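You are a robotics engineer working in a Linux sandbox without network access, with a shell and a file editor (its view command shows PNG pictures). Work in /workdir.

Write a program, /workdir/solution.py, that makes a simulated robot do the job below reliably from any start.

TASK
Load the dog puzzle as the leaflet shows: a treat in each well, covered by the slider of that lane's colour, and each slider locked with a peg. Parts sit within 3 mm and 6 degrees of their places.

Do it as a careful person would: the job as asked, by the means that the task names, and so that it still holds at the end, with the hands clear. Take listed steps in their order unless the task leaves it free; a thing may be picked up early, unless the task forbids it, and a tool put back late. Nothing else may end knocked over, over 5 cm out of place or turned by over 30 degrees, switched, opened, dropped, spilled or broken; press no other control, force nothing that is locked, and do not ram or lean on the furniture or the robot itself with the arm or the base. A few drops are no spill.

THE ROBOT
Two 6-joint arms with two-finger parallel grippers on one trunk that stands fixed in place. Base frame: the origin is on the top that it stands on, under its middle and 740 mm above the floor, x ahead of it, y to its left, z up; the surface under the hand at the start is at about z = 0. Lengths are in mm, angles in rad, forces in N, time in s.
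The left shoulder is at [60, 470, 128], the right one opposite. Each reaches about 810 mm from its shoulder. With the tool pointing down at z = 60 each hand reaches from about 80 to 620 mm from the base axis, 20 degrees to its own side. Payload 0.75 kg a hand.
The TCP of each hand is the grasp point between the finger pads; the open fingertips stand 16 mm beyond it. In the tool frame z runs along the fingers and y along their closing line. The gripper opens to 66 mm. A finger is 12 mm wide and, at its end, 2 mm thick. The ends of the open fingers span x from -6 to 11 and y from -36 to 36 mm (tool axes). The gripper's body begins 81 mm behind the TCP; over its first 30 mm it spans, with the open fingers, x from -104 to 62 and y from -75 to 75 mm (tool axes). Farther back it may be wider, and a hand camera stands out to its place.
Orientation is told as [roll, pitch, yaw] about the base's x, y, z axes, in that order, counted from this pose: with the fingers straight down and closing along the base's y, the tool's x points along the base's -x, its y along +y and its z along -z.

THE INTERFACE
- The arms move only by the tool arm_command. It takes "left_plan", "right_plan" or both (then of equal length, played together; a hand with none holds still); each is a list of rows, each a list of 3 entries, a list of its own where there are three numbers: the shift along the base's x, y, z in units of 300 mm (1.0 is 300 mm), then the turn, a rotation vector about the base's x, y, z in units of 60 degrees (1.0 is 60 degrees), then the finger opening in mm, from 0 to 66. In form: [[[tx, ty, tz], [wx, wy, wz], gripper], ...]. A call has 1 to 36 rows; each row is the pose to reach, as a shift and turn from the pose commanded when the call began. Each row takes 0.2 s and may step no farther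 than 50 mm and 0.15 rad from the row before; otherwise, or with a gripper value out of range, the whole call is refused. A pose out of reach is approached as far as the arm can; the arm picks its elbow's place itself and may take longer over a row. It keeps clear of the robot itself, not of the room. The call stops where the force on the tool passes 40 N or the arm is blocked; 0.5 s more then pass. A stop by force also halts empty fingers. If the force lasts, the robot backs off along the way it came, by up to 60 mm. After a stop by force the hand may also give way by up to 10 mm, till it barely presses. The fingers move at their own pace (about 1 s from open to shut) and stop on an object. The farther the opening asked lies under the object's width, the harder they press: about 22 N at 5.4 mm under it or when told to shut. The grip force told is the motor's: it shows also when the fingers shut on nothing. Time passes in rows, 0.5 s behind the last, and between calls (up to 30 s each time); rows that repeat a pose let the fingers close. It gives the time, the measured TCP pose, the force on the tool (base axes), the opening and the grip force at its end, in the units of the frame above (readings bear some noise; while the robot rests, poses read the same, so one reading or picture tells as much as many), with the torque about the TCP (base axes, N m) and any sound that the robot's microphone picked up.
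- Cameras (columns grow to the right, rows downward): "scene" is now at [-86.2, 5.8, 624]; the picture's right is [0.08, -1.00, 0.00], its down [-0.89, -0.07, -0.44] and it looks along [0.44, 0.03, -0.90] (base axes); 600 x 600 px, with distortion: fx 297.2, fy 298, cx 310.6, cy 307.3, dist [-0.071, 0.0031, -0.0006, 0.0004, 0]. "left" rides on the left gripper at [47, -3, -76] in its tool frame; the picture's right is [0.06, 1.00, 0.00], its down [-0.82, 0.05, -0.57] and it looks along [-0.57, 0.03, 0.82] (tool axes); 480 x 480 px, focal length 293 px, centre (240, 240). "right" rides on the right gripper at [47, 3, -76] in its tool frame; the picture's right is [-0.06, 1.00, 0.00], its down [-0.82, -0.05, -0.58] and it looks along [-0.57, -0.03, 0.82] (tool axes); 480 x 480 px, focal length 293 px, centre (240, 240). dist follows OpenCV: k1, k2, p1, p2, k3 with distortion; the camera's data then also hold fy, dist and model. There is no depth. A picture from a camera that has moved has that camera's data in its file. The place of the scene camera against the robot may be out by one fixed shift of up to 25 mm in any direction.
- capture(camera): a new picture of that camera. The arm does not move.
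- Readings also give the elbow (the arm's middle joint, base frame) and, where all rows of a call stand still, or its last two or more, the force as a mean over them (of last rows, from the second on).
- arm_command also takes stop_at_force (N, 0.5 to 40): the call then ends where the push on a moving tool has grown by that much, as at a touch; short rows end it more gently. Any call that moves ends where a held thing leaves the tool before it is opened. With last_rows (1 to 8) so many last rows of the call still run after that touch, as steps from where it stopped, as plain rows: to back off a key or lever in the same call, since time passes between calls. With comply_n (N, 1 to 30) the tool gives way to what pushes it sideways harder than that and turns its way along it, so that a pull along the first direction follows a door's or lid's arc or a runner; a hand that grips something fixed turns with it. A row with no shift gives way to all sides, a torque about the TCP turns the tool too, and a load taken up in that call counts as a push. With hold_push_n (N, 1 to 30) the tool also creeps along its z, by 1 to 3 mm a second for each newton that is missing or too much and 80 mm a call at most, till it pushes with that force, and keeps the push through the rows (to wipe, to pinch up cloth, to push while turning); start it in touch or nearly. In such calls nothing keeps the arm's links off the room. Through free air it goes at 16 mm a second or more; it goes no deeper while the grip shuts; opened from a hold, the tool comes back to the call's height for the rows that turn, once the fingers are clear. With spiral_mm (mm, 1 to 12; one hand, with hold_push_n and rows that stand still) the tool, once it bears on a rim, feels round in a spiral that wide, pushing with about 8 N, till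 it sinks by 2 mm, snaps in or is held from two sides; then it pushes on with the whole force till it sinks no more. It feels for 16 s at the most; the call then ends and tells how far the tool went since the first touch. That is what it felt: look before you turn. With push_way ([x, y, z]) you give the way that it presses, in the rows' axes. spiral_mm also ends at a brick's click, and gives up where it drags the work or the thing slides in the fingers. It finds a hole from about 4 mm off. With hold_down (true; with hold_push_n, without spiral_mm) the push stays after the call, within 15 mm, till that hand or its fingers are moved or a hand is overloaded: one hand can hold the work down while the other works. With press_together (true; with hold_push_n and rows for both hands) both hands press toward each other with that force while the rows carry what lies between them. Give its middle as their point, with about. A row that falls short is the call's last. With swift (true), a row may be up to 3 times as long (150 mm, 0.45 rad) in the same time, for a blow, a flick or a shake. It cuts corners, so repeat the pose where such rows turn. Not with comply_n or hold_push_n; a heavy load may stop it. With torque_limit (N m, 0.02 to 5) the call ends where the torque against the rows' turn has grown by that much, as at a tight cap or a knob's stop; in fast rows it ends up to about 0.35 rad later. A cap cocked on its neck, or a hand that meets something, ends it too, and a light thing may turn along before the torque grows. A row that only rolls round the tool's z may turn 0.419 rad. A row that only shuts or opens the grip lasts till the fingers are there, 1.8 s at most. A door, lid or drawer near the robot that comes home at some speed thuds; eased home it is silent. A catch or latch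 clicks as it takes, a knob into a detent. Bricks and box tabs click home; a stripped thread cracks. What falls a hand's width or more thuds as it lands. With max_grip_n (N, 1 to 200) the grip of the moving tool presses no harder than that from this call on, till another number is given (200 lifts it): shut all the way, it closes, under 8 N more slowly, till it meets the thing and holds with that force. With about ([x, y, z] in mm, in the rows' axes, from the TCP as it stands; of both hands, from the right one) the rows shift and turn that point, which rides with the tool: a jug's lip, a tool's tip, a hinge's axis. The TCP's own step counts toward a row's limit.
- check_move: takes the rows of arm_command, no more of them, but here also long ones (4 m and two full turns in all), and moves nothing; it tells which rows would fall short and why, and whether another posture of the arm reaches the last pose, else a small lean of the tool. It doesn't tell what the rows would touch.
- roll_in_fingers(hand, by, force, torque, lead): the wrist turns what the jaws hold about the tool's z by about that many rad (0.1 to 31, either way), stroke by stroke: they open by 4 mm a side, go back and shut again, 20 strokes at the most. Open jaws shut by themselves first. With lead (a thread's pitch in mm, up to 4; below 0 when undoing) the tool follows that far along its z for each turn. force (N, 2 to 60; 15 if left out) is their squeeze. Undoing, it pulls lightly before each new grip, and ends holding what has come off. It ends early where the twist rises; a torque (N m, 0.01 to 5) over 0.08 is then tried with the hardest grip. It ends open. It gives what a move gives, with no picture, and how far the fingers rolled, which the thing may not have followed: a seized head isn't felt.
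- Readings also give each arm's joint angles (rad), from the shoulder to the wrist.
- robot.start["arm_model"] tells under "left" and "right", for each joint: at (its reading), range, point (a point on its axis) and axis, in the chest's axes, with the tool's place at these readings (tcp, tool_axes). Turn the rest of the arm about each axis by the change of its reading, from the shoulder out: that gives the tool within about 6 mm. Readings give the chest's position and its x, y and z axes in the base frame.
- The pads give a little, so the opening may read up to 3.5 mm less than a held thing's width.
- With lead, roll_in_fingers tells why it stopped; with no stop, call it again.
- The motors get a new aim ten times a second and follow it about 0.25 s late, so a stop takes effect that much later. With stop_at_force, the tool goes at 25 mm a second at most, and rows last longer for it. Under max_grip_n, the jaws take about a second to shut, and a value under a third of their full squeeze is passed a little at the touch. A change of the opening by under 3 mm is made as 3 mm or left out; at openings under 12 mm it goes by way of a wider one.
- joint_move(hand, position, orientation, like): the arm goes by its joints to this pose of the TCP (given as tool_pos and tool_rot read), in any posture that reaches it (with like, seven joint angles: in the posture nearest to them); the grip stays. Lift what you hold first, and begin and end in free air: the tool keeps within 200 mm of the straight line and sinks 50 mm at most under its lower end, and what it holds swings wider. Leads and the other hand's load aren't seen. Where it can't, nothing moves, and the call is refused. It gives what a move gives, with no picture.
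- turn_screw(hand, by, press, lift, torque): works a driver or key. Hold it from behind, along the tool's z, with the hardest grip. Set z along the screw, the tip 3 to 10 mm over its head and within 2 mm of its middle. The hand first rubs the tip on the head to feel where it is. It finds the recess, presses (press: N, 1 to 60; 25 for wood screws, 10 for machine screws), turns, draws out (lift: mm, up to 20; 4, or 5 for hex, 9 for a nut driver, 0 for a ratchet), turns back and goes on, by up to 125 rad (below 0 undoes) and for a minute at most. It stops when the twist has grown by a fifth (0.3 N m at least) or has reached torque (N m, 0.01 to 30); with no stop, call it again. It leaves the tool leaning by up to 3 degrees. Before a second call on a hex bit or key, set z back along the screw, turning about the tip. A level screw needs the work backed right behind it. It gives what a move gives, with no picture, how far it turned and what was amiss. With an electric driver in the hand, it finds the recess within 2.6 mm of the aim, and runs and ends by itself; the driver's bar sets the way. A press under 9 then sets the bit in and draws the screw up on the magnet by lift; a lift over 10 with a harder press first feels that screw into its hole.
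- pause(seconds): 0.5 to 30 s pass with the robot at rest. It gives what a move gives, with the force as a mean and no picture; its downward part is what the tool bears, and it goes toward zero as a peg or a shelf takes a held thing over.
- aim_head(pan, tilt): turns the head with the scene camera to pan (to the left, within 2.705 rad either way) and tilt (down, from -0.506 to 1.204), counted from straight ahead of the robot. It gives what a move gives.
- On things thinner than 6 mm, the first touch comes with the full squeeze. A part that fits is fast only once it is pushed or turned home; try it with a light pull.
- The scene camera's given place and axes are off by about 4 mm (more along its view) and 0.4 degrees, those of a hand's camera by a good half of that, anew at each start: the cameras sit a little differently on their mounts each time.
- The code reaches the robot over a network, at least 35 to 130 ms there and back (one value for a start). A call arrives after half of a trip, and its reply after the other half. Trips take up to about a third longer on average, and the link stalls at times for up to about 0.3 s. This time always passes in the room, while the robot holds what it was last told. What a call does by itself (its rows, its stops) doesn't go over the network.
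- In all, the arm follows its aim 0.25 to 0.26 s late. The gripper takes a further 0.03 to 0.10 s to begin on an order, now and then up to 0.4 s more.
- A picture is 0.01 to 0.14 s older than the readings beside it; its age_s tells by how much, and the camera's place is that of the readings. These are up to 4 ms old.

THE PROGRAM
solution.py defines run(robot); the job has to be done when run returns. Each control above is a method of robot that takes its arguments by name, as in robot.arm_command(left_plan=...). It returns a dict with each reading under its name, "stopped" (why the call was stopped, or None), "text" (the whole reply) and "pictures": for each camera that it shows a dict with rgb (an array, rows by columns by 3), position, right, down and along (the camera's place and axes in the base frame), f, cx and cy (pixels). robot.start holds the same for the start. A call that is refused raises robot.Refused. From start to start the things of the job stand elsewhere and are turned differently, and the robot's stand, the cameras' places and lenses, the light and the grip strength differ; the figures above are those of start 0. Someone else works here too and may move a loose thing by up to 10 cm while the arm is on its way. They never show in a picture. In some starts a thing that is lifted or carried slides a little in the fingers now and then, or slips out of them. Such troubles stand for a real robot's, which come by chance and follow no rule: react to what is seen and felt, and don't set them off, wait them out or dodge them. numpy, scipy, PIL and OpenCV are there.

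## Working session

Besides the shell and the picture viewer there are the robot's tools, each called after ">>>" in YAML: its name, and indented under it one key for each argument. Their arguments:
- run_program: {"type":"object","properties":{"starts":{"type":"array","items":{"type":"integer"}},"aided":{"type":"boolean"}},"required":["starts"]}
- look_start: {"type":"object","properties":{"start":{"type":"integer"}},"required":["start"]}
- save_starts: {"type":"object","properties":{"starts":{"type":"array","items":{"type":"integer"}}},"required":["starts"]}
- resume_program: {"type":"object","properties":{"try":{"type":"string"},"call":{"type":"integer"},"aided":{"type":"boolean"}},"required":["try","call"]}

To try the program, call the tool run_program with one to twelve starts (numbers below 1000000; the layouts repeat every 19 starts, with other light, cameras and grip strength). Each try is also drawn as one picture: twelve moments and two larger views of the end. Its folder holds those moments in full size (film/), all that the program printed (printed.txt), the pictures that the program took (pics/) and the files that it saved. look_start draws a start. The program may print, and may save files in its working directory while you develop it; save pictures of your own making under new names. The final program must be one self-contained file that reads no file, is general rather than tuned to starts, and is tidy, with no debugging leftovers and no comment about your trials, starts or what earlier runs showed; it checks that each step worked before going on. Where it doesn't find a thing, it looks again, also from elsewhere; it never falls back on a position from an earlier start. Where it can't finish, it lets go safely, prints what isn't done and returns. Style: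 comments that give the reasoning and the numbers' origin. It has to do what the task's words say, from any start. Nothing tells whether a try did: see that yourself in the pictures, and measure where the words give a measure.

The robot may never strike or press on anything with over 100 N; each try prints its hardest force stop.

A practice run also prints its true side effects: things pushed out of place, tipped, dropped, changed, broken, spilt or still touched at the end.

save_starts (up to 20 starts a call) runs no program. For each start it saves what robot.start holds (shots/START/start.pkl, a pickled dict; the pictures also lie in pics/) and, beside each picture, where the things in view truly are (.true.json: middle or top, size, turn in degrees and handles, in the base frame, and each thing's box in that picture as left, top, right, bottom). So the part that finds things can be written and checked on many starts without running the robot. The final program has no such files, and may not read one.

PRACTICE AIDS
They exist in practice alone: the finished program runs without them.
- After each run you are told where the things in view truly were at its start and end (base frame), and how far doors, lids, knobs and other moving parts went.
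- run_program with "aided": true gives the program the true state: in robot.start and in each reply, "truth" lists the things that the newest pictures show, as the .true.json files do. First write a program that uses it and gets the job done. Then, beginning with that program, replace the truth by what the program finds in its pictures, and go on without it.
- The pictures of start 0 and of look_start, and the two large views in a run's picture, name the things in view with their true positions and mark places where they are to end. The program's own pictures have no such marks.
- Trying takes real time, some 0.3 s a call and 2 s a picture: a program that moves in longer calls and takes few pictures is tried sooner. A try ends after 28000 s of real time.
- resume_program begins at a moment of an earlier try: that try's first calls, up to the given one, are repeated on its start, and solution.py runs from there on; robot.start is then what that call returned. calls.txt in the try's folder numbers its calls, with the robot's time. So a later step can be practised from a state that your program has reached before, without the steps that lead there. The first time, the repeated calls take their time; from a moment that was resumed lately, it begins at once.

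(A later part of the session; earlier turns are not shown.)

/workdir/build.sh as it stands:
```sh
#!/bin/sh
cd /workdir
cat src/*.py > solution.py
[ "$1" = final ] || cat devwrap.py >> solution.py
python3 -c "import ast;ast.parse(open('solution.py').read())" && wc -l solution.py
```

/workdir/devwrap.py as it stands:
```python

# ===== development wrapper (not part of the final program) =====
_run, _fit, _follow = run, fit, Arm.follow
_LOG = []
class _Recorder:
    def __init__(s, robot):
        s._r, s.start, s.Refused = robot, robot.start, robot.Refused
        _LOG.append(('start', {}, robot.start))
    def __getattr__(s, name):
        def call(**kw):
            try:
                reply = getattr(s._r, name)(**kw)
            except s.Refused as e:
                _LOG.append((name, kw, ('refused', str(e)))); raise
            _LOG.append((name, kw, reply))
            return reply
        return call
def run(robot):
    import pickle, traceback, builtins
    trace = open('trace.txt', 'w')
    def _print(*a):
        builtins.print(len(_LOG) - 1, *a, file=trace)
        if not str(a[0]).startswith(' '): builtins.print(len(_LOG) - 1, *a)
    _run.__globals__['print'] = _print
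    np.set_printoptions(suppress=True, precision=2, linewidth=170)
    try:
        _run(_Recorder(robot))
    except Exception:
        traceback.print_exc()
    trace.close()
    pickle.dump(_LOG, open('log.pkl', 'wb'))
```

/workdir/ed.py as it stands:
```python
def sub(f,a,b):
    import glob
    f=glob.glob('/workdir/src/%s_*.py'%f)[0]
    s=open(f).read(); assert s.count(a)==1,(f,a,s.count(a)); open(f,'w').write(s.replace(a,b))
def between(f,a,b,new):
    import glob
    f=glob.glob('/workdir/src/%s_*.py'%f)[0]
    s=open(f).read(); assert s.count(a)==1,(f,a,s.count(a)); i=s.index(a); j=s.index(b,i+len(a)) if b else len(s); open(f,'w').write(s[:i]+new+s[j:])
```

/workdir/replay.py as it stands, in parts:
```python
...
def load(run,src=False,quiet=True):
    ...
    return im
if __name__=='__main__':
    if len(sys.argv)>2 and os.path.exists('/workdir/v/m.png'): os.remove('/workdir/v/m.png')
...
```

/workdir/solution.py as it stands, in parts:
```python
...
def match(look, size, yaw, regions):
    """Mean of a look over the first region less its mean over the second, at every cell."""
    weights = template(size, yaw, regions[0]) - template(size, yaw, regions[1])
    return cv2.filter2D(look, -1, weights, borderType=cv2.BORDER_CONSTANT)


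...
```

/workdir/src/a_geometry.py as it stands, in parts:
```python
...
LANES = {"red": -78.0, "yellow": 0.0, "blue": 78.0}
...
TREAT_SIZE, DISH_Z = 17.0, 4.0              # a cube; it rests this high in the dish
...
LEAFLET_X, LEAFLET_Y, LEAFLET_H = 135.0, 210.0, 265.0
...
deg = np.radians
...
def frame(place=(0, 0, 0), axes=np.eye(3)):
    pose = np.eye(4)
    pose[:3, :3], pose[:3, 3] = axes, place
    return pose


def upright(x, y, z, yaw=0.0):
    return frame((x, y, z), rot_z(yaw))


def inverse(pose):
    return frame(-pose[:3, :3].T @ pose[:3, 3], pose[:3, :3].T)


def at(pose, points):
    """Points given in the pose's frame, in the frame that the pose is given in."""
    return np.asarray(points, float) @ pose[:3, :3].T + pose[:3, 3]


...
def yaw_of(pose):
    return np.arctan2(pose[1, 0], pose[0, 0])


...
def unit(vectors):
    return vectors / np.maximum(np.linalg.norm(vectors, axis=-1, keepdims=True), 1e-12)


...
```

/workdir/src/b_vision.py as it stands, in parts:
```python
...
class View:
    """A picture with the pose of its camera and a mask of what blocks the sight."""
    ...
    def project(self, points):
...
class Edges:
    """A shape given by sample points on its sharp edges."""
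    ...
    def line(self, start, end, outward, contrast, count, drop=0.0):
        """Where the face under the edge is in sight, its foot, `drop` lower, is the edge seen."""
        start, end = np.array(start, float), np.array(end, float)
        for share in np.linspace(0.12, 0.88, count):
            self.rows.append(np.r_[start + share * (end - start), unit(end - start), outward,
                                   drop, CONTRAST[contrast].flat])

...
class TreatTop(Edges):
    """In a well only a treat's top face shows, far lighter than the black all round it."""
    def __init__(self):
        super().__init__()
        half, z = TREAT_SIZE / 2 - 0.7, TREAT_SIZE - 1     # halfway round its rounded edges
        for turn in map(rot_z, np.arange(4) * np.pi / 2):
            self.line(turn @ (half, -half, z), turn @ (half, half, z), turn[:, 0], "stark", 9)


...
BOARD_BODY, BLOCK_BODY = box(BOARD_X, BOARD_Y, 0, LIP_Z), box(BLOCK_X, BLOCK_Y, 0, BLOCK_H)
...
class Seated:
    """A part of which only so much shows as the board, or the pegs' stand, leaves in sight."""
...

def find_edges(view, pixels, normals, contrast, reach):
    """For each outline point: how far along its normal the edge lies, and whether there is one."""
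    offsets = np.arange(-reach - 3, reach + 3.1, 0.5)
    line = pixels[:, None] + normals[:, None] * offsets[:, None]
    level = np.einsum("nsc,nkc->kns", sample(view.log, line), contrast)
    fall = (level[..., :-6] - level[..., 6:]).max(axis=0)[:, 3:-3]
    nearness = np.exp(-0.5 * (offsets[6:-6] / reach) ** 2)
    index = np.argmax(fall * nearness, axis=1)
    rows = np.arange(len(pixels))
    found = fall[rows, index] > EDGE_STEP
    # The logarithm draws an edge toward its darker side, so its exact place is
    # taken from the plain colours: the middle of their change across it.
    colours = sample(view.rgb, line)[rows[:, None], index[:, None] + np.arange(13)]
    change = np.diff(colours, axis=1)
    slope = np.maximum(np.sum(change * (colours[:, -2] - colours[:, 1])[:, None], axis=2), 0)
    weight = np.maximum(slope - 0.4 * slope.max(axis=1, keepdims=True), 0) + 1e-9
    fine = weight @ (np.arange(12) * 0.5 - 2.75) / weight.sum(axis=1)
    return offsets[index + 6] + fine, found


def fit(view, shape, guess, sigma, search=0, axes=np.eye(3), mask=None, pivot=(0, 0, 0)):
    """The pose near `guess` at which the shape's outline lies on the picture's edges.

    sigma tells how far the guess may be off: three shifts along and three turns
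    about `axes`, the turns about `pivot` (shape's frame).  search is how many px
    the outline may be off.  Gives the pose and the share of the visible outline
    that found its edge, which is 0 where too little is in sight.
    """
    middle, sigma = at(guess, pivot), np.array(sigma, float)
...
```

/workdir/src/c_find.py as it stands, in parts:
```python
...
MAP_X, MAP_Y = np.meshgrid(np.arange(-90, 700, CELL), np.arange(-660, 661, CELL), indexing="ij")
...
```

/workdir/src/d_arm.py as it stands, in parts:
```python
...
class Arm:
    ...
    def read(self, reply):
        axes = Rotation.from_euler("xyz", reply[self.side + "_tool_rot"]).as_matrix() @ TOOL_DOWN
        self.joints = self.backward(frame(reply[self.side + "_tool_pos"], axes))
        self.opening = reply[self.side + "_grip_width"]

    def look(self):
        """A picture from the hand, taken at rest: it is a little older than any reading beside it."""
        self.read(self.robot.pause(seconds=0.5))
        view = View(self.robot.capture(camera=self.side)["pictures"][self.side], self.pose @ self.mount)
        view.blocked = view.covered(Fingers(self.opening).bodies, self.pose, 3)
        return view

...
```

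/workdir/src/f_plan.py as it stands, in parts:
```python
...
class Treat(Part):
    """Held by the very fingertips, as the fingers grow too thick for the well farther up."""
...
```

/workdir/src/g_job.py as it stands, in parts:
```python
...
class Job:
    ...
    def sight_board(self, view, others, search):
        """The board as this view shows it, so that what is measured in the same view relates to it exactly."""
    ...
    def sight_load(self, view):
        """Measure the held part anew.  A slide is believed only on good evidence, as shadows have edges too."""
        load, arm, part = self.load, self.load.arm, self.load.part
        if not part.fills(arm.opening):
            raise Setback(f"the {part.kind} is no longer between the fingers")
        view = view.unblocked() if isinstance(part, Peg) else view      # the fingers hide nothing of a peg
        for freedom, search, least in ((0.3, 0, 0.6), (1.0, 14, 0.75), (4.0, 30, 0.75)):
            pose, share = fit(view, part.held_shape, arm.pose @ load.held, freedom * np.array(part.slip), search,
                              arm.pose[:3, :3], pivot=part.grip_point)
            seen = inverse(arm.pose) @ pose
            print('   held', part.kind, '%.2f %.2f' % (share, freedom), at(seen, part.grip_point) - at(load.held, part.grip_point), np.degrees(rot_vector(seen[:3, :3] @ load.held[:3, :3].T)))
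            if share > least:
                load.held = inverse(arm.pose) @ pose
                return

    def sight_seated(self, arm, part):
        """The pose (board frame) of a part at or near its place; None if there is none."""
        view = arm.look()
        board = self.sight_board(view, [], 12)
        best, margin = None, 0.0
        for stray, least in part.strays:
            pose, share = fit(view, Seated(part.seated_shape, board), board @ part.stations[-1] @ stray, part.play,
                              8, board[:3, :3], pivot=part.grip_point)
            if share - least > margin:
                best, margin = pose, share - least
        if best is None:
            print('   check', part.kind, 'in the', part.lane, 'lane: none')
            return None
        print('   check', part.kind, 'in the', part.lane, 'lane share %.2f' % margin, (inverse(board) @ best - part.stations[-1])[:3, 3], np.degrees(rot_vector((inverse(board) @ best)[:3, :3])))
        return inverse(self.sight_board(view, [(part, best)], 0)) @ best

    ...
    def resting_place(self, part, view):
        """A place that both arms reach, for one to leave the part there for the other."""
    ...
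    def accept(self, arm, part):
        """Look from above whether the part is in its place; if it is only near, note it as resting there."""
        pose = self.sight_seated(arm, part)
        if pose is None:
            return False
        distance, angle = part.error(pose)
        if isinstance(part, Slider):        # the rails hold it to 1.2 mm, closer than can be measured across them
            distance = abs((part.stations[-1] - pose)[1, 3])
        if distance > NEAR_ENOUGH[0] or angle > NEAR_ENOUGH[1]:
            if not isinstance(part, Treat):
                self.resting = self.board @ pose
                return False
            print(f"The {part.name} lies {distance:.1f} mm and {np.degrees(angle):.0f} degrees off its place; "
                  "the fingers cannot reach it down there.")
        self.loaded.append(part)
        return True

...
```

```bash
cd /workdir && cat > st1.py <<'E'
import pickle,glob,numpy as np
np.set_printoptions(suppress=True,precision=2,linewidth=170)
A={}
for d in sorted(glob.glob('runs/021*')+glob.glob('runs/020*')):
    L=pickle.load(open(d+'/log.pkl','rb')); s='left'
    for i,(n,kw,r) in enumerate(L):
        if i<2 or isinstance(r,tuple) or isinstance(L[i-1][2],tuple): continue
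        p=L[i-1]
        if n=='arm_command': s='left' if 'left_plan' in kw else 'right'
        if s+'_tool_pos' not in r or s+'_tool_pos' not in p[2]: continue
        dlt=np.subtract(r[s+'_tool_pos'],p[2][s+'_tool_pos'])
        if n=='pause' and p[0]=='arm_command': A.setdefault('pause after '+('grip' if 'max_grip_n' in p[1] else 'move%d'%min(len(p[1][s+'_plan']),3)),[]).append(dlt)
        if n=='capture' and p[0]=='pause': A.setdefault('capture after pause',[]).append(dlt)
        if n=='arm_command' and 'max_grip_n' in kw: A.setdefault('grip %.1f'%kw[s+'_plan'][0][2]+' f%.0f'%kw['max_grip_n'],[]).append(dlt)
for k,v in sorted(A.items()):
    v=np.array(v); h=np.hypot(v[:,0],v[:,1]); print(k,len(v),'mean',v.mean(0),'sd',v.std(0),'level pct 50/90/max',np.percentile(h,[50,90,100]))
E
timeout 500 python st1.py
```

```text
grip 0.0 f200 130 mean [0.12 0.07 0.06] sd [0.59 0.44 0.69] level pct 50/90/max [0.5  1.11 2.18]
grip 0.0 f4 58 mean [-0.16 -0.09 -0.12] sd [0.72 0.78 1.12] level pct 50/90/max [0.86 1.64 2.38]
grip 19.5 f200 57 mean [ 0.14 -0.13  0.14] sd [0.39 0.65 0.76] level pct 50/90/max [0.5  1.23 2.04]
grip 27.9 f200 58 mean [-0.06  0.09 -1.29] sd [0.42 0.39 0.94] level pct 50/90/max [0.47 0.92 1.75]
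grip 28.0 f200 59 mean [-0.05 -0.05 -0.25] sd [1.06 0.82 0.64] level pct 50/90/max [1.02 2.04 3.8 ]
grip 29.0 f200 1 mean [ 0.   0.2 -0.4] sd [0. 0. 0.] level pct 50/90/max [0.2 0.2 0.2]
grip 30.0 f200 13 mean [-0.15 -0.47 -1.19] sd [0.15 0.34 0.85] level pct 50/90/max [0.41 0.99 1.08]
pause after move1 611 mean [ 0.02  0.03 -0.22] sd [0.27 0.29 0.68] level pct 50/90/max [0.22 0.67 1.8 ]
pause after move2 173 mean [-0.08 -0.05 -0.68] sd [0.23 0.35 0.56] level pct 50/90/max [0.22 0.66 1.8 ]
pause after move3 878 mean [ 0.14 -0.01  0.16] sd [0.37 0.37 0.56] level pct 50/90/max [0.22 0.92 4.14]
```

```bash
cd /workdir && cp solution.py /tmp/dev_solution.py && cat > exp_release.py <<'E'
import numpy as np
def run(robot):
    def show(tag, r):
        t=[(x['centre'],x['yaw']) for x in r.get('truth',[]) if ('liver' in x['name'] and x['centre'][1]<150) or 'board' in x['name']]
        print(tag, r['left_tool_pos'], r['left_tool_rot'], r['left_grip_width'], r['left_grasp_force'], t)
    show('before', robot.capture(camera='left'))
    z=[0,0,0]
    r=robot.arm_command(left_plan=[[z,z,OPENING]]*3, **LIMIT)
    show('open', robot.capture(camera='left'))
    r=robot.arm_command(left_plan=[[[0,0,k*10/300],z,OPENING] for k in range(1,6)])
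    show('up', robot.capture(camera='left'))
E
(echo "OPENING=19.5; LIMIT=dict(max_grip_n=200)"; cat exp_release.py) > solution.py
```

```text
(no output)
```

>>> resume_program:
  try: "021_start30007"
  call: 120
  aided: true

```text
start 30007: the program crashed; ended at 154 s after 1 calls; force stops 0; side effects: puzzle treat is still touched; picture: runs/022_start30007/film.png
truly, at the start (base frame, mm): dog puzzle board middle [146.0, -27.0, 24.0], turned -88.0 degrees; liver treat middle [245.0, 382.0, 13.0], turned -94.0 degrees; red slider middle [197.0, -416.0, 17.0], turned 104.0 degrees; bone peg middle [395.0, 377.0, 41.0], turned -14.0 degrees; liver treat middle [257.0, 323.0, 13.0], turned -74.0 degrees; yellow slider middle [370.0, -80.0, 17.0], turned 4.0 degrees; bone peg middle [379.0, 314.0, 41.0], turned -14.0 degrees; liver treat middle [269.0, 264.0, 13.0], turned -54.0 degrees; blue slider middle [194.0, -231.0, 17.0], turned -171.0 degrees; bone peg middle [362.0, 251.0, 41.0], turned -14.0 degrees; peg block middle [379.0, 314.0, 11.0], turned -104.0 degrees; treat dish middle [257.0, 323.0, 5.0], turned -79.0 degrees; leaflet middle [554.0, -26.0, 133.0], turned -92.0 degrees
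truly, at the end (base frame, mm): dog puzzle board middle [146.0, -27.0, 24.0], turned -88.0 degrees; liver treat middle [183.0, -26.0, 28.0], turned -178.0 degrees; red slider middle [197.0, -416.0, 17.0], turned 104.0 degrees; bone peg middle [395.0, 377.0, 41.0], turned -14.0 degrees; liver treat middle [186.0, -104.0, 21.0], turned -87.0 degrees; yellow slider middle [370.0, -80.0, 17.0], turned 4.0 degrees; bone peg middle [379.0, 314.0, 41.0], turned -14.0 degrees; liver treat middle [268.0, 264.0, 13.0], turned -54.0 degrees; blue slider middle [194.0, -231.0, 17.0], turned -171.0 degrees; bone peg middle [362.0, 251.0, 41.0], turned -14.0 degrees; potted coleus middle [600.0, -519.0, 136.0], turned -90.0 degrees; treat dish middle [257.0, 323.0, 5.0], turned -79.0 degrees; leaflet middle [554.0, -26.0, 133.0], turned -92.0 degrees; peg block middle [379.0, 314.0, 11.0], turned -104.0 degrees
Traceback (most recent call last):
  File "solution.py", line 7, in run
    show('before', robot.capture(camera='left'))
    ~~~~^^^^^^^^^^^^^^^^^^^^^^^^^^^^^^^^^^^^^^^^
  File "solution.py", line 6, in show
    print(tag, r['left_tool_pos'], r['left_tool_rot'], r['left_grip_width'], r['left_grasp_force'], t)
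               ~^^^^^^^^^^^^^^^^^
KeyError: 'left_tool_pos'
```

```bash
cd /workdir && cat > exp_release.py <<'E'
import numpy as np
def run(robot):
    def show(tag, r):
        t=[(x['centre'],x['yaw']) for x in robot.capture(camera='left').get('truth',[]) if ('liver' in x['name'] and x['centre'][1]<150) or 'board' in x['name']]
        print(tag, r['left_tool_pos'], r['left_tool_rot'], r['left_grip_width'], r['left_grasp_force'], t)
    z=[0,0,0]
    print(robot.start['left_tool_pos'])
    r=robot.arm_command(left_plan=[[z,z,OPENING]]*3, **LIMIT)
    show('open', r)
    r=robot.arm_command(left_plan=[[[0,0,k*10/300],z,OPENING] for k in range(1,6)])
    show('up', r)
E
(echo "OPENING=19.5; LIMIT=dict(max_grip_n=200)"; cat exp_release.py) > solution.py
```

```text
(no output)
```

>>> resume_program:
  try: "021_start30007"
  call: 120
  aided: true

```text
start 30007: the program ran to its end; ended at 157 s after 4 calls; force stops 0; side effects: none; picture: runs/023_start30007/film.png
truly, at the start (base frame, mm): dog puzzle board middle [146.0, -27.0, 24.0], turned -88.0 degrees; liver treat middle [245.0, 382.0, 13.0], turned -94.0 degrees; red slider middle [197.0, -416.0, 17.0], turned 104.0 degrees; bone peg middle [395.0, 377.0, 41.0], turned -14.0 degrees; liver treat middle [257.0, 323.0, 13.0], turned -74.0 degrees; yellow slider middle [370.0, -80.0, 17.0], turned 4.0 degrees; bone peg middle [379.0, 314.0, 41.0], turned -14.0 degrees; liver treat middle [269.0, 264.0, 13.0], turned -54.0 degrees; blue slider middle [194.0, -231.0, 17.0], turned -171.0 degrees; bone peg middle [362.0, 251.0, 41.0], turned -14.0 degrees; peg block middle [379.0, 314.0, 11.0], turned -104.0 degrees; treat dish middle [257.0, 323.0, 5.0], turned -79.0 degrees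; leaflet middle [554.0, -26.0, 133.0], turned -92.0 degrees
truly, at the end (base frame, mm): dog puzzle board middle [146.0, -27.0, 24.0], turned -88.0 degrees; liver treat middle [182.0, -25.0, 21.0], turned -174.0 degrees; red slider middle [197.0, -416.0, 17.0], turned 104.0 degrees; bone peg middle [395.0, 377.0, 41.0], turned -14.0 degrees; liver treat middle [186.0, -104.0, 21.0], turned -87.0 degrees; bone peg middle [379.0, 314.0, 41.0], turned -14.0 degrees; liver treat middle [268.0, 264.0, 13.0], turned -54.0 degrees; blue slider middle [194.0, -231.0, 17.0], turned -171.0 degrees; potted coleus middle [600.0, -519.0, 136.0], turned -90.0 degrees; leaflet middle [554.0, -26.0, 133.0], turned -92.0 degrees; treat dish middle [257.0, 323.0, 5.0], turned -79.0 degrees
[176.5, -35.3, 46.5]
open [176.1, -35.7, 46.7] [-0.004, -0.037, -1.501] 19.2 0.1 [([146.0, -27.0, 24.0], -88.0), ([182.0, -25.0, 21.0], -174.0), ([186.0, -104.0, 21.0], -87.0)]
up [175.5, -34.8, 79.8] [-0.008, -0.003, -1.503] 19.2 0.1 [([146.0, -27.0, 24.0], -88.0), ([182.0, -25.0, 21.0], -174.0), ([186.0, -104.0, 21.0], -87.0)]
```

```bash
cd /workdir && (echo "OPENING=19.5; LIMIT=dict()"; cat exp_release.py) > solution.py
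```

```text
(no output)
```

>>> resume_program:
  try: "021_start30007"
  call: 120
  aided: true

```text
start 30007: the program ran to its end; ended at 157 s after 4 calls; force stops 0; side effects: none; picture: runs/024_start30007/film.png
truly, at the start (base frame, mm): dog puzzle board middle [146.0, -27.0, 24.0], turned -88.0 degrees; liver treat middle [245.0, 382.0, 13.0], turned -94.0 degrees; red slider middle [197.0, -416.0, 17.0], turned 104.0 degrees; bone peg middle [395.0, 377.0, 41.0], turned -14.0 degrees; liver treat middle [257.0, 323.0, 13.0], turned -74.0 degrees; yellow slider middle [370.0, -80.0, 17.0], turned 4.0 degrees; bone peg middle [379.0, 314.0, 41.0], turned -14.0 degrees; liver treat middle [269.0, 264.0, 13.0], turned -54.0 degrees; blue slider middle [194.0, -231.0, 17.0], turned -171.0 degrees; bone peg middle [362.0, 251.0, 41.0], turned -14.0 degrees; peg block middle [379.0, 314.0, 11.0], turned -104.0 degrees; treat dish middle [257.0, 323.0, 5.0], turned -79.0 degrees; leaflet middle [554.0, -26.0, 133.0], turned -92.0 degrees
truly, at the end (base frame, mm): dog puzzle board middle [146.0, -27.0, 24.0], turned -88.0 degrees; liver treat middle [182.0, -25.0, 21.0], turned -174.0 degrees; red slider middle [197.0, -416.0, 17.0], turned 104.0 degrees; bone peg middle [395.0, 377.0, 41.0], turned -14.0 degrees; liver treat middle [186.0, -104.0, 21.0], turned -87.0 degrees; bone peg middle [379.0, 314.0, 41.0], turned -14.0 degrees; liver treat middle [268.0, 264.0, 13.0], turned -54.0 degrees; blue slider middle [194.0, -231.0, 17.0], turned -171.0 degrees; potted coleus middle [600.0, -519.0, 136.0], turned -90.0 degrees; leaflet middle [554.0, -26.0, 133.0], turned -92.0 degrees; treat dish middle [257.0, 323.0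, 5.0], turned -79.0 degrees
[176.5, -35.3, 46.5]
open [176.1, -35.7, 46.7] [-0.004, -0.037, -1.501] 19.2 0.1 [([146.0, -27.0, 24.0], -88.0), ([182.0, -25.0, 21.0], -174.0), ([186.0, -104.0, 21.0], -87.0)]
up [175.5, -34.8, 79.8] [-0.008, -0.003, -1.503] 19.2 0.1 [([146.0, -27.0, 24.0], -88.0), ([182.0, -25.0, 21.0], -174.0), ([186.0, -104.0, 21.0], -87.0)]
```

```bash
cd /workdir && printf 'def run(robot):\n    robot.capture(camera="scene")\n' > solution.py; ls runs | tail -30; cat marg.py | head -30
```

```text
018_start7
018_start8
019_start0
019_start13
019_start2
019_start4
019_start7
019_start9
020_start20001
020_start20002
020_start20003
020_start20004
020_start20005
020_start20006
020_start20007
020_start20008
020_start20009
020_start20010
020_start20011
020_start20012
021_start30007
021_start30008
021_start30009
021_start30010
021_start30011
021_start30012
021_start30013
022_start30007
023_start30007
024_start30007
import replay,sys,pickle
from replay import *
def caller():
    f=sys._getframe(2); out=[]
    while len(out)<2 and f:
        if f.f_code.co_name[0]!='<': out.append(f.f_code.co_name); loc=f.f_locals
        f=f.f_back
    p=loc.get('part') or getattr(loc.get('load'),'part',None)
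    return '/'.join(out)+'/'+(p.kind if p else '')
replay.caller=caller
D=load(sys.argv[1]+'/'); best={}
for f in D['fits']: k=(f['by'],f['i']); best[k]=max(best.get(k,0),f['share'])
out={}; prev=None
for (by,i),s in best.items():
    name=by+('2' if by.startswith('sight_part/pick') and prev==by else '')
    prev=name; out.setdefault(name,[]).append((round(float(s),2),sys.argv[1][-5:],i))
pickle.dump(out,open('cache/marg_%s.pkl'%sys.argv[1],'wb'))
```

>>> resume_program:
  try: "021_start30010"
  call: 161

```text
start 30010: the program ran to its end; ended at 192 s after 1 calls; force stops 0; side effects: none; picture: runs/025_start30010/film.png
truly, at the start (base frame, mm): dog puzzle board middle [218.0, 27.0, 24.0], turned -29.0 degrees; liver treat middle [276.0, 428.0, 13.0], turned -102.0 degrees; red slider middle [408.0, -326.0, 17.0], turned -149.0 degrees; bone peg middle [420.0, 406.0, 41.0], turned -20.0 degrees; liver treat middle [278.0, 368.0, 13.0], turned -82.0 degrees; yellow slider middle [417.0, -228.0, 17.0], turned 131.0 degrees; bone peg middle [397.0, 345.0, 41.0], turned -20.0 degrees; liver treat middle [281.0, 308.0, 13.0], turned -62.0 degrees; blue slider middle [183.0, -210.0, 17.0], turned -66.0 degrees; bone peg middle [374.0, 284.0, 41.0], turned -20.0 degrees; peg block middle [397.0, 345.0, 11.0], turned -110.0 degrees; treat dish middle [278.0, 368.0, 5.0], turned -87.0 degrees; leaflet middle [596.0, 92.0, 133.0], turned -91.0 degrees
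truly, at the end (base frame, mm): dog puzzle board middle [218.0, 27.0, 24.0], turned -29.0 degrees; liver treat middle [168.0, 96.0, 21.0], turned -119.0 degrees; red slider middle [408.0, -326.0, 17.0], turned -149.0 degrees; bone peg middle [420.0, 406.0, 41.0], turned -20.0 degrees; liver treat middle [236.0, 60.0, 21.0], turned -118.0 degrees; yellow slider middle [417.0, -228.0, 17.0], turned 131.0 degrees; bone peg middle [397.0, 345.0, 41.0], turned -20.0 degrees; liver treat middle [304.0, 22.0, 21.0], turned -28.0 degrees; blue slider middle [183.0, -210.0, 17.0], turned -66.0 degrees; bone peg middle [374.0, 284.0, 41.0], turned -20.0 degrees; treat dish middle [278.0, 368.0, 5.0], turned -87.0 degrees; peg block middle [397.0, 345.0, 11.0], turned -110.0 degrees; potted coleus middle [650.0, -469.0, 136.0], turned -90.0 degrees
```

```bash
cd /workdir && cp /tmp/dev_solution.py solution.py && cat > tcol.py <<'E'
import replay,sys,pickle
from replay import *
D=load(sys.argv[1]+'/'); out=[]; seen=set(); F=D['fits']
for n,f in enumerate(F):
    if f['by']=='sight_seated' and type(getattr(f['shape'],'shape',None)).__name__=='TreatTop' and f['i'] not in seen:
        seen.add(f['i']); v=f['view']; r=D['log'][f['i']][2]
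        out.append(dict(run=sys.argv[1],i=f['i'],pic=list(r['pictures'].values())[0],pose=v.pose,blocked=v.blocked,board=np.linalg.inv(f['shape'].to_board),guess=f['guess'],truth=r.get('truth')))
pickle.dump(out,open('cache/tcol_%s.pkl'%sys.argv[1],'wb'))
E
ls runs | grep -E '^(014|015|016|017|018|019|020|021)' | tr '\n' ' '; ls runs | grep -E '^(019|020|021)' | OMP_NUM_THREADS=1 timeout 570 xargs -P2 -n1 python tcol.py; ls cache/tcol* | wc -l
```

```text
014_start3 015_start11 015_start3 016_start11 016_start6 017_start10010 017_start3003 017_start8008 018_start0 018_start1 018_start4 018_start5 018_start7 018_start8 019_start0 019_start13 019_start2 019_start4 019_start7 019_start9 020_start20001 020_start20002 020_start20003 020_start20004 020_start20005 020_start20006 020_start20007 020_start20008 020_start20009 020_start20010 020_start20011 020_start20012 021_start30007 021_start30008 021_start30009 021_start30010 021_start30011 021_start30012 021_start30013 25
```

```bash
cd /workdir && cat > tvar.py <<'E'
from vdev import *
import sys
C=sum((pickle.load(open(f,'rb')) for f in sorted(glob.glob('cache/tcol_*.pkl'))),[])
for c in C:
    c['view']=View(c['pic'],c['pose']); c['view'].blocked=c['blocked']
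    c['home']=c['guess']
print(len(C))
def Top(half,z,con='stark'):
    e=Edges()
    for turn in map(rot_z,np.arange(4)*np.pi/2): e.line(turn@(half,-half,z),turn@(half,half,z),turn[:,0],con,9)
    return e
def measure(shape,c,play=Treat.play):
    best,margin=None,-1
    for stray,least in Treat.strays:
        pose,share=fit(c['view'],Seated(shape,c['board']),c['home']@stray,play,8,c['board'][:3,:3],pivot=Treat.grip_point)
        if share-least>margin: best,margin=pose,share-least
    e=inverse(c['home'])@best
    return margin,e[0,3],e[1,3],(np.degrees(yaw_of(e))+45)%90-45,best
def report(name,shape,**k):
    R=np.array([measure(shape,c,**k)[:4] for c in C]); ok=R[:,0]>0
    d=np.hypot(R[ok,1],R[ok,2])
    print(name,'absent',[(C[i]['run'][4:],C[i]['i']) for i in np.where(~ok)[0]],'margins',np.sort(R[ok,0])[:5],'mean %.2f'%R[ok,0].mean(),'dist rms %.2f'%np.sqrt((d**2).mean()),np.sort(d)[::-1][:4],'yaw rms %.2f'%np.sqrt((R[ok,3]**2).mean()),np.sort(abs(R[ok,3]))[::-1][:5])
    return R
if __name__=='__main__':
    for half,z in ((7.8,16),(7.5,16.3),(7.2,16.5),(6.9,16.7)): report((half,z),Top(half,z))
    ims=[]
    for c in C[::2][:40]:
        m=measure(TreatTop(),c); u=c['view'].project(at(m[4],(0,0,16)))
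        x,y=u.astype(int); im=np.asarray(c['pic']['rgb'])[y-40:y+40,x-40:x+40][::-1,::-1].astype(np.float32)
        ims.append(cv2.resize((255*(im/255)**0.6).astype(np.uint8),(150,150),interpolation=cv2.INTER_CUBIC))
    show(ims,8)
E
OMP_NUM_THREADS=1 timeout 570 python tvar.py
```

```text
90
(7.8, 16) absent [('start0', 240), ('start13', 78), ('start13', 123), ('start13', 174), ('start13', 206), ('start2', 84), ('start2', 139), ('start2', 185), ('start2', 219), ('start4', 233), ('start7', 225), ('start9', 76), ('start9', 120), ('start9', 177), ('start9', 208)] margins [0.04 0.12 0.15 0.2  0.2 ] mean 0.38 dist rms 0.99 [2.48 2.23 2.07 1.86] yaw rms 2.29 [7.09 5.35 5.12 4.68 4.54]
(7.5, 16.3) absent [('start0', 240), ('start13', 78), ('start13', 123), ('start13', 174), ('start13', 206), ('start2', 84), ('start2', 139), ('start2', 185), ('start2', 219), ('start4', 233), ('start7', 225), ('start9', 76), ('start9', 120), ('start9', 177), ('start9', 208)] margins [0.04 0.06 0.06 0.09 0.09] mean 0.27 dist rms 1.19 [2.62 2.34 2.17 2.14] yaw rms 3.09 [10.09  6.43  6.41  5.71  5.54]
(7.2, 16.5) absent [('start0', 240), ('start13', 78), ('start13', 123), ('start13', 174), ('start13', 206), ('start2', 84), ('start2', 139), ('start2', 185), ('start2', 219), ('start4', 233), ('start7', 225), ('start9', 76), ('start9', 120), ('start9', 177), ('start9', 208), ('start20003', 199), ('start20010', 167)] margins [0.01 0.01 0.01 0.04 0.04] mean 0.19 dist rms 1.42 [2.76 2.75 2.73 2.53] yaw rms 3.31 [9.16 8.37 8.07 7.77 7.58]
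(6.9, 16.7) absent [('start0', 240), ('start13', 78), ('start13', 123), ('start13', 174), ('start13', 206), ('start2', 84), ('start2', 139), ('start2', 185), ('start2', 219), ('start4', 233), ('start7', 225), ('start9', 76), ('start9', 120), ('start9', 177), ('start9', 208), ('start20011', 90)] margins [0.01 0.01 0.06 0.06 0.06] mean 0.18 dist rms 1.63 [3.44 3.13 3.1  3.07] yaw rms 3.33 [11.69 10.27  9.19  7.47  7.28]
```

View /workdir/v/m.png

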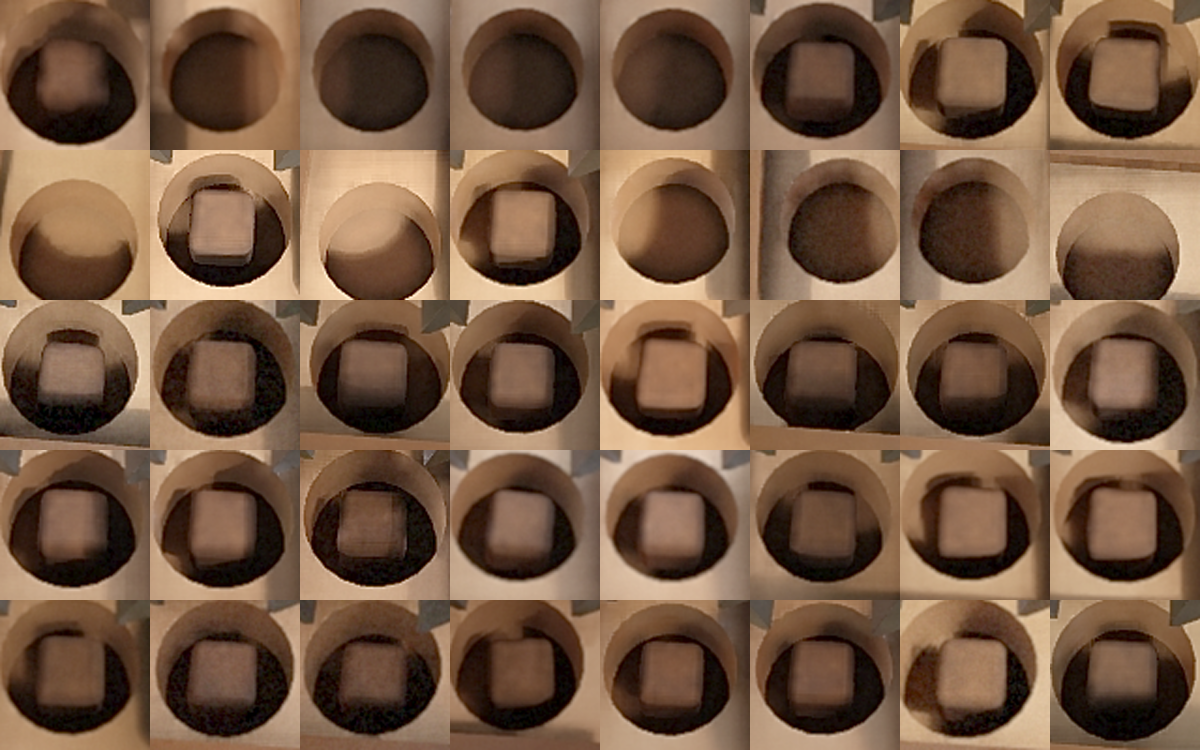

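```bash
cd /workdir && cat > tvar2.py <<'E'
from tvar import *
def truth(c):
    if not c['truth']: return None
    b=[t for t in c['truth'] if 'board' in t['name']]
    T=[t for t in c['truth'] if 'liver' in t['name'] and np.hypot(*(np.array(t['centre'][:2])-c['home'][:2,3]))<10]
    if b and T: return (T[0]['yaw']-b[0]['yaw']+45)%90-45
known={('021_start30010',80):1,('021_start30010',118):1,('021_start30010',158):0,('021_start30007',124):4,('021_start30007',85):1}
Y=np.array([known.get((c['run'],c['i']),truth(c) if truth(c) is not None else np.nan) for c in C],float)
print(Y[~np.isnan(Y)])
for half,z in ((7.8,16),(8.0,15.8),(8.2,15.5),(8.4,15.0),(8.0,16.5)):
    R=report((half,z),Top(half,z)); e=(R[:,3]-Y)[~np.isnan(Y)]; print('    yaw err',e.round(0),'rms %.2f'%np.sqrt((e**2).mean()),'empty margins',np.sort(R[R[:,0]<=0,0])[::-1][:3])
E
OMP_NUM_THREADS=1 timeout 570 python tvar2.py | sed 's/absent \[.*\] margins/margins/'
```

```text
90
[ 1.  0.  0. -1. -1. -1.  0.  0.  1.  0. -1.  0.  1.  0. -1.  1.  0. -1.  1.  4.  1.  1.  0.]
(7.8, 16) margins [0.04 0.12 0.15 0.2  0.2 ] mean 0.38 dist rms 0.99 [2.48 2.23 2.07 1.86] yaw rms 2.29 [7.09 5.35 5.12 4.68 4.54]
    yaw err [ 4.  3.  0.  1.  6.  2.  1.  2.  1. -0.  2.  1.  1.  1.  2. -3. -2.  0. -2.  1.  4.  3.  7.] rms 2.72 empty margins [-0.05 -0.16 -0.19]
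(8.0, 15.8) margins [0.15 0.18 0.2  0.2  0.23] mean 0.42 dist rms 0.98 [2.48 2.34 2.07 1.95] yaw rms 2.33 [8.88 8.28 7.06 4.35 4.02]
    yaw err [-4.  1.  1.  1.  5.  1.  1.  2.  2.  0.  2.  1.  1.  0.  1. -3. -1. -2. -3.  3.  2.  8.  8.] rms 3.22 empty margins [-0.03 -0.16 -0.19]
(8.2, 15.5) margins [0.06 0.09 0.12 0.15 0.18] mean 0.38 dist rms 0.96 [2.49 2.19 2.03 1.7 ] yaw rms 2.67 [11.1   8.8   8.04  6.38  5.79]
    yaw err [-7. -1.  1.  2.  3.  1.  1.  0.  1.  1.  2.  1.  5.  0.  3. -3. -1. -4. -5.  4.  1.  8. 11.] rms 3.96 empty margins [-0.02 -0.16 -0.27]
(8.4, 15.0) margins [0.04 0.06 0.06 0.09 0.12] mean 0.30 dist rms 1.00 [2.87 2.47 2.07 2.01] yaw rms 3.12 [11.82  8.72  8.45  7.36  6.64]
    yaw err [-7. -4.  3.  4. -4.  2.  0. -1.  0.  2.  3.  1.  8.  0.  3. -2. -1. -5. -8.  1. -1.  7. 12.] rms 4.64 empty margins [-0.02 -0.14 -0.27]
(8.0, 16.5) margins [0.15 0.18 0.18 0.18 0.2 ] mean 0.42 dist rms 1.07 [2.65 2.45 2.18 1.89] yaw rms 2.39 [8.87 8.82 7.34 4.85 4.49]
    yaw err [-6.  1.  1.  1.  5.  1.  1.  2.  2.  0.  1.  1.  1.  0.  1. -3. -1. -3. -3.  3.  2.  8.  9.] rms 3.41 empty margins [-0.02 -0.16 -0.16]
```

```bash
cd /workdir && cat > tvar3.py <<'E'
import tvar, vdev, inspect
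from tvar import *
def truth(c):
    if not c['truth']: return None
    b=[t for t in c['truth'] if 'board' in t['name']]
    T=[t for t in c['truth'] if 'liver' in t['name'] and np.hypot(*(np.array(t['centre'][:2])-c['home'][:2,3]))<10]
    if b and T: return (T[0]['yaw']-b[0]['yaw']+45)%90-45
known={('021_start30010',80):1,('021_start30010',118):1,('021_start30010',158):0,('021_start30007',124):4,('021_start30007',85):1}
Y=np.array([known.get((c['run'],c['i']),truth(c) if truth(c) is not None else np.nan) for c in C],float)
src=open('src/b_vision.py').read(); fe=src[src.index('def find_edges'):src.index('def fit(')]
def go(name,code,shape):
    exec(code,vdev.__dict__)
    R=report(name,shape); e=(R[:,3]-Y)[~np.isnan(Y)]; print('    yaw err',e.round(0),'rms %.2f'%np.sqrt((e**2).mean()),'empty margins',np.sort(R[R[:,0]<=0,0])[::-1][:3])
v1=fe.replace('(colours[:, -2] - colours[:, 1])','(colours[:, 9] - colours[:, 3])')
v2=fe.replace('(colours[:, -2] - colours[:, 1])','(colours[:, 8] - colours[:, 4])')
for n,c in (('v1',v1),('v2',v2)):
    for half,z in ((7.8,16),(8.0,15.8)): go((n,half),c,Top(half,z))
E
OMP_NUM_THREADS=1 timeout 570 python tvar3.py | sed 's/absent \[.*\] margins/margins/'
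```

```text
90
('v1', 7.8) margins [0.06 0.12 0.15 0.2  0.2 ] mean 0.38 dist rms 0.99 [2.48 2.23 2.06 1.86] yaw rms 2.30 [7.25 5.35 5.34 4.59 4.55]
    yaw err [ 4.  3.  0.  1.  6.  2.  1.  2.  1.  0.  2.  1.  1.  1.  2. -3. -2.  0. -2.  1.  4.  3.  7.] rms 2.75 empty margins [-0.05 -0.16 -0.16]
('v1', 8.0) margins [0.15 0.18 0.2  0.2  0.2 ] mean 0.42 dist rms 0.98 [2.48 2.33 2.05 1.96] yaw rms 2.35 [9.   8.18 7.07 4.55 4.55]
    yaw err [-6.  1.  1.  1.  6.  1.  1.  2.  2.  0.  2.  1.  1.  0.  1. -3. -1. -2. -3.  3.  2.  8.  8.] rms 3.31 empty margins [-0.03 -0.16 -0.21]
('v2', 7.8) margins [0.04 0.12 0.15 0.2  0.2 ] mean 0.38 dist rms 0.99 [2.48 2.23 2.07 1.86] yaw rms 2.31 [7.16 5.79 5.34 4.61 4.6 ]
    yaw err [ 5.  3.  0.  1.  6.  2.  1.  2.  1. -0.  2.  1.  1.  1.  2. -3. -2.  0. -2.  1.  4.  4.  7.] rms 2.79 empty margins [-0.05 -0.13 -0.16]
('v2', 8.0) margins [0.15 0.18 0.18 0.2  0.23] mean 0.42 dist rms 0.98 [2.48 2.34 2.05 1.93] yaw rms 2.35 [9.02 8.34 7.05 4.5  4.15]
    yaw err [-5.  2.  1.  1.  6.  1.  1.  2.  2.  0.  2.  1.  1.  0.  1. -3. -1. -2. -3.  3.  2.  8.  8.] rms 3.27 empty margins [-0.03 -0.16 -0.19]
```

```bash
cd /workdir && python - <<'E'
from ed import *
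sub('b',"half, z = TREAT_SIZE / 2 - 0.7, TREAT_SIZE - 1     # halfway round its rounded edges","half, z = TREAT_SIZE / 2 - 0.5, TREAT_SIZE - 1.2   # about halfway round its rounded edges")
sub('g',"""        view = arm.look()
        board = self.sight_board(view, [], 12)
""","""        view = arm.look()
        under_hand = upright(*at(arm.pose, part.pad)[:2], part.stations[-1][2, 3])
        board = self.sight_board(view, [(part, under_hand)], 12)
""")
sub('g',"""            print(f"The {part.name} lies {distance:.1f} mm and {np.degrees(angle):.0f} degrees off its place; "
                  "the fingers cannot reach it down there.")""","""            print(f"The {part.name} seems {distance:.1f} mm and {np.degrees(angle):.0f} degrees off its place "
                  "(shadows in the well blur this); the fingers cannot reach it down there.")""")
E
cat > mc2.py <<'E'
from vdev import *
import sys,types
rng=np.random.default_rng(int(sys.argv[1]))
starts=[]
for d in range(19):
    s=pickle.load(open(f'shots/{d}/start.pkl','rb'))
    T=json.load(open(glob.glob(f'shots/{d}/pics/*scene*.true.json')[0]))
    T=T if isinstance(T,list) else T['things']
    starts.append((s,T))
def P(t,z,dyaw=0): return upright(*t['centre'][:2],z,deg(t['yaw']+dyaw))
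def outside(pose,half,pts): return np.linalg.norm(np.maximum(np.abs(at(inverse(pose),pts)[...,:2])-half,0),axis=-1)
G=np.dstack([MAP_X,MAP_Y,0*MAP_X])[::2,::2].reshape(-1,3); G=G[(G[:,0]>-20)&(abs(G[:,1])<300)]
import vdev
for n in range(int(sys.argv[2])):
    k=rng.integers(19); s,T=starts[k]
    job=Job(types.SimpleNamespace(start=s))
    get=lambda name:[t for t in T if name in t['name']]
    b=get('board')[0]; lf=get('leaflet')[0]
    job.leaflet=upright(0,0,0,deg(lf['yaw']+90)); job.leaflet[:2,3]=np.array(lf['centre'][:2])-job.leaflet[:2,0]*LEAFLET_X/2
    loose=[(np.r_[t['centre'][:2],0],r) for name,r in (('slider',28),('liver',35),('bone peg',35)) for t in get(name)]
    for _ in range(300):
        r=rng.uniform(60,100); a=rng.uniform(0,6.28)
        B=upright(b['centre'][0]+r*np.cos(a),b['centre'][1]+r*np.sin(a),0,deg(b['yaw'])+rng.uniform(-.4,.4))
        if outside(B,(125,80),np.zeros(3))>70 and all(outside(B,(125,80),p)>r+5 for p,r in loose) and at(inverse(job.leaflet)@B,BOARD_BODY)[:,0].max()<-5: break
    else: continue
    job.board=B
    away=unit(B[:3,3]-(-86,6,0))*np.linalg.norm(B[:3,3]-(-86,6,0))*48/576
    free=(outside(B,(125,80),G)>46)&(outside(frame(away)@B,(135,87),G)>46)&(at(inverse(job.leaflet),G)[:,0]<-46)
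    for p,r in loose: free&=np.linalg.norm(G-p,axis=1)>r+48
    vdev.bare_places=lambda view,radius:G[free,:2]
    order=sorted(LANES,key=lambda lane:at(B,(LANES[lane],0,0))[1]); res=[]
    pegs=[P(t,5) for t in get('bone peg')]
    for kind in (Treat,Slider,Peg):
        for j,lane in enumerate(order):
            part=kind(lane)
            src=pegs[j] if kind is Peg else P(get('liver')[j],4) if kind is Treat else P(get(lane+' slider')[0],0)
            rest=job.resting_place(part,None)
            try:
                plan,r2=job.plan(part,src,rest); c='%.0f'%plan.cost
                if r2 is not None:
                    plan,r3=job.plan(part,r2,rest); c+='+%.0f'%plan.cost
                job.loaded.append(part)
            except Setback: c='X%s'%(None if rest is None else rest[:2,3].round().tolist())
            res.append(c)
    print(k,B[:2,3].round().tolist(),round(np.degrees(yaw_of(B))),' '.join(res),flush=True)
E
(echo 11; echo 12) | OMP_NUM_THREADS=1 timeout 560 xargs -P2 -I{} python mc2.py {} 20 > mc2.txt; cat mc2.txt
```

```text
2 [266.0, 54.0] 55 0 0 0 0 0 0 0 0 0
11 [325.0, 159.0] -177 0 0 0 0+0 0+0 0+0 0 0 0
2 [392.0, 80.0] 83 0 0 0 0 0+0 0 1 0 0
4 [292.0, 65.0] -124 0 0 0 0 0 0+0 0 0 0
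16 [222.0, -70.0] 139 1+1 1 0 0 0 1 0+2 1 0
7 [315.0, -9.0] -165 0 0 2 0 0 1 1 0 1
14 [337.0, 103.0] -23 0 0 0 0+0 0+0 0+0 0 0 0
0 [308.0, -48.0] -175 0 0+1 0+1 0 0 0 0 1 4
8 [157.0, 30.0] -78 0 0 0 0 0 0 0 0 0
18 [294.0, 8.0] 6 0 0 0 0 0 1 0 0 2
9 [280.0, -41.0] -46 0+1 0 0 0 0 0 0+1 0 0
16 [185.0, 51.0] 136 0 1 1 0 0 1 0 0 0
14 [335.0, 87.0] 6 0 0 0 0+0 0+0 0+0 0 0 0
18 [301.0, 105.0] 4 0 0 0 0+0 0+0 0+0 0 0 1
8 [300.0, 18.0] -113 2 0 0 0 0 1 1 0 0
15 [201.0, 52.0] -149 2 0 0 0 0 1 2 0 1
11 [278.0, 142.0] 174 0 0 0 0+0 0+0 0+0 0 0 0
17 [315.0, -12.0] 172 0+1 1 0 0 0 0 0+1 0 0
0 [195.0, -110.0] 159 0+0 0+0 2 0 0 0 0+1 3 0
14 [324.0, 14.0] -12 0 0 0 0+1 1 0 1 0 0
16 [330.0, -3.0] 147 0+0 0 0 0 0 1 0+1 0 0
18 [298.0, -3.0] 14 0 0 0 0 0 1 1 0 2
0 [309.0, 11.0] 145 0+0 0 0 0 0 1 2 0 0
8 [192.0, 94.0] -88 0 0 0 0 0 0+0 0 0 0
3 [241.0, 131.0] 24 0 0 0 1 0+0 0+0 1 1 1
6 [152.0, 71.0] -70 0 0 0 0 0 1+0 0 0 0
16 [294.0, 55.0] 127 0 0 0 0 1 0+0 0 0 0
16 [344.0, 35.0] 136 2 0 0 0+0 0+0 0+0 2 0 0
0 [281.0, 37.0] 177 0 0 0 0+0 0 0 0 0 0
0 [202.0, -77.0] 157 0+0 2 0 0 0 1 0+1 1 0
15 [298.0, 9.0] -129 1 0 0 0 0 1 0 0 0
3 [288.0, -33.0] 37 0 0 0 0 0 0 1 1 1
16 [285.0, -59.0] 135 0+0 0 0 0 0 0 0+1 0 0
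5 [298.0, 3.0] -54 2 0 0 0 0 1 0+1 0 0
17 [286.0, 30.0] 164 1 0 0 1 1 1 0 0 0
17 [271.0, -41.0] 160 1+1 1 0 0 0 0 0+1 0 0
8 [303.0, 114.0] -118 0 0 0 0 0+0 0+0 0 0 0
13 [182.0, 176.0] -7 0 0 0 1 1 0+0 0 0 0
11 [223.0, 109.0] -171 0 0 0 0+0 0+0 0+0 1 0 0
13 [277.0, 152.0] -18 0 0 0 1 1 0+0 0 0 0
```

```bash
cd /workdir && rm -rf src_dbg && cp -r src src_dbg && python - <<'E'
from ed import *
import re
f='src/g_job.py'; s=open(f).read()
s=''.join(l for l in s.splitlines(True) if not re.match(r"\s+print\(' ",l))
open(f,'w').write(s)
sub('g',"            seen = inverse(arm.pose) @ pose\n            if share > least:","            if share > least:")
E
grep -n "print" src/*.py; ./build.sh final; awk 'length>120{print FILENAME": "FNR": "length": "$0}' src/*.py; python -m pyflakes solution.py 2>&1 | head; python -m pycodestyle --max-line-length=120 solution.py 2>&1 | head
```

```text
src/a_geometry.py:25:# y along the lanes from the paw prints to the wells.
src/a_geometry.py:33:# A paw print is five ellipses: x, y, half axes.
src/c_find.py:88:    """A disc of that colour that lies at height z; a paw print has under a third of its area."""
src/f_plan.py:73:    # Near its place, shadow hides much of it; farther back, the paw print looks a little like it.
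src/g_job.py:385:            print(f"The {part.name} seems {distance:.1f} mm and {np.degrees(angle):.0f} degrees off its place "
src/g_job.py:451:                print(f"{name}: {setback}")
src/g_job.py:477:        print("Not in place: " + ", ".join(undone) if undone else "The puzzle is loaded.")
1495 solution.py
src/c_find.py: 32: 123:     looks["liver"] = ramp(u, 0.15, 0.32) * ramp(-u, -0.85, -0.65) * ramp(level - green, -0.1, 0.25) * (1 - looks["yellow"])
src/c_find.py: 114: 124:                lambda x, y: (np.abs(x + 3) < 27) & (np.abs(y) < LEAFLET_Y + 40) & ((x < -4) | (np.abs(y) > LEAFLET_Y + 10)))
python3.13: No module named pyflakes
python3.13: No module named pycodestyle
```

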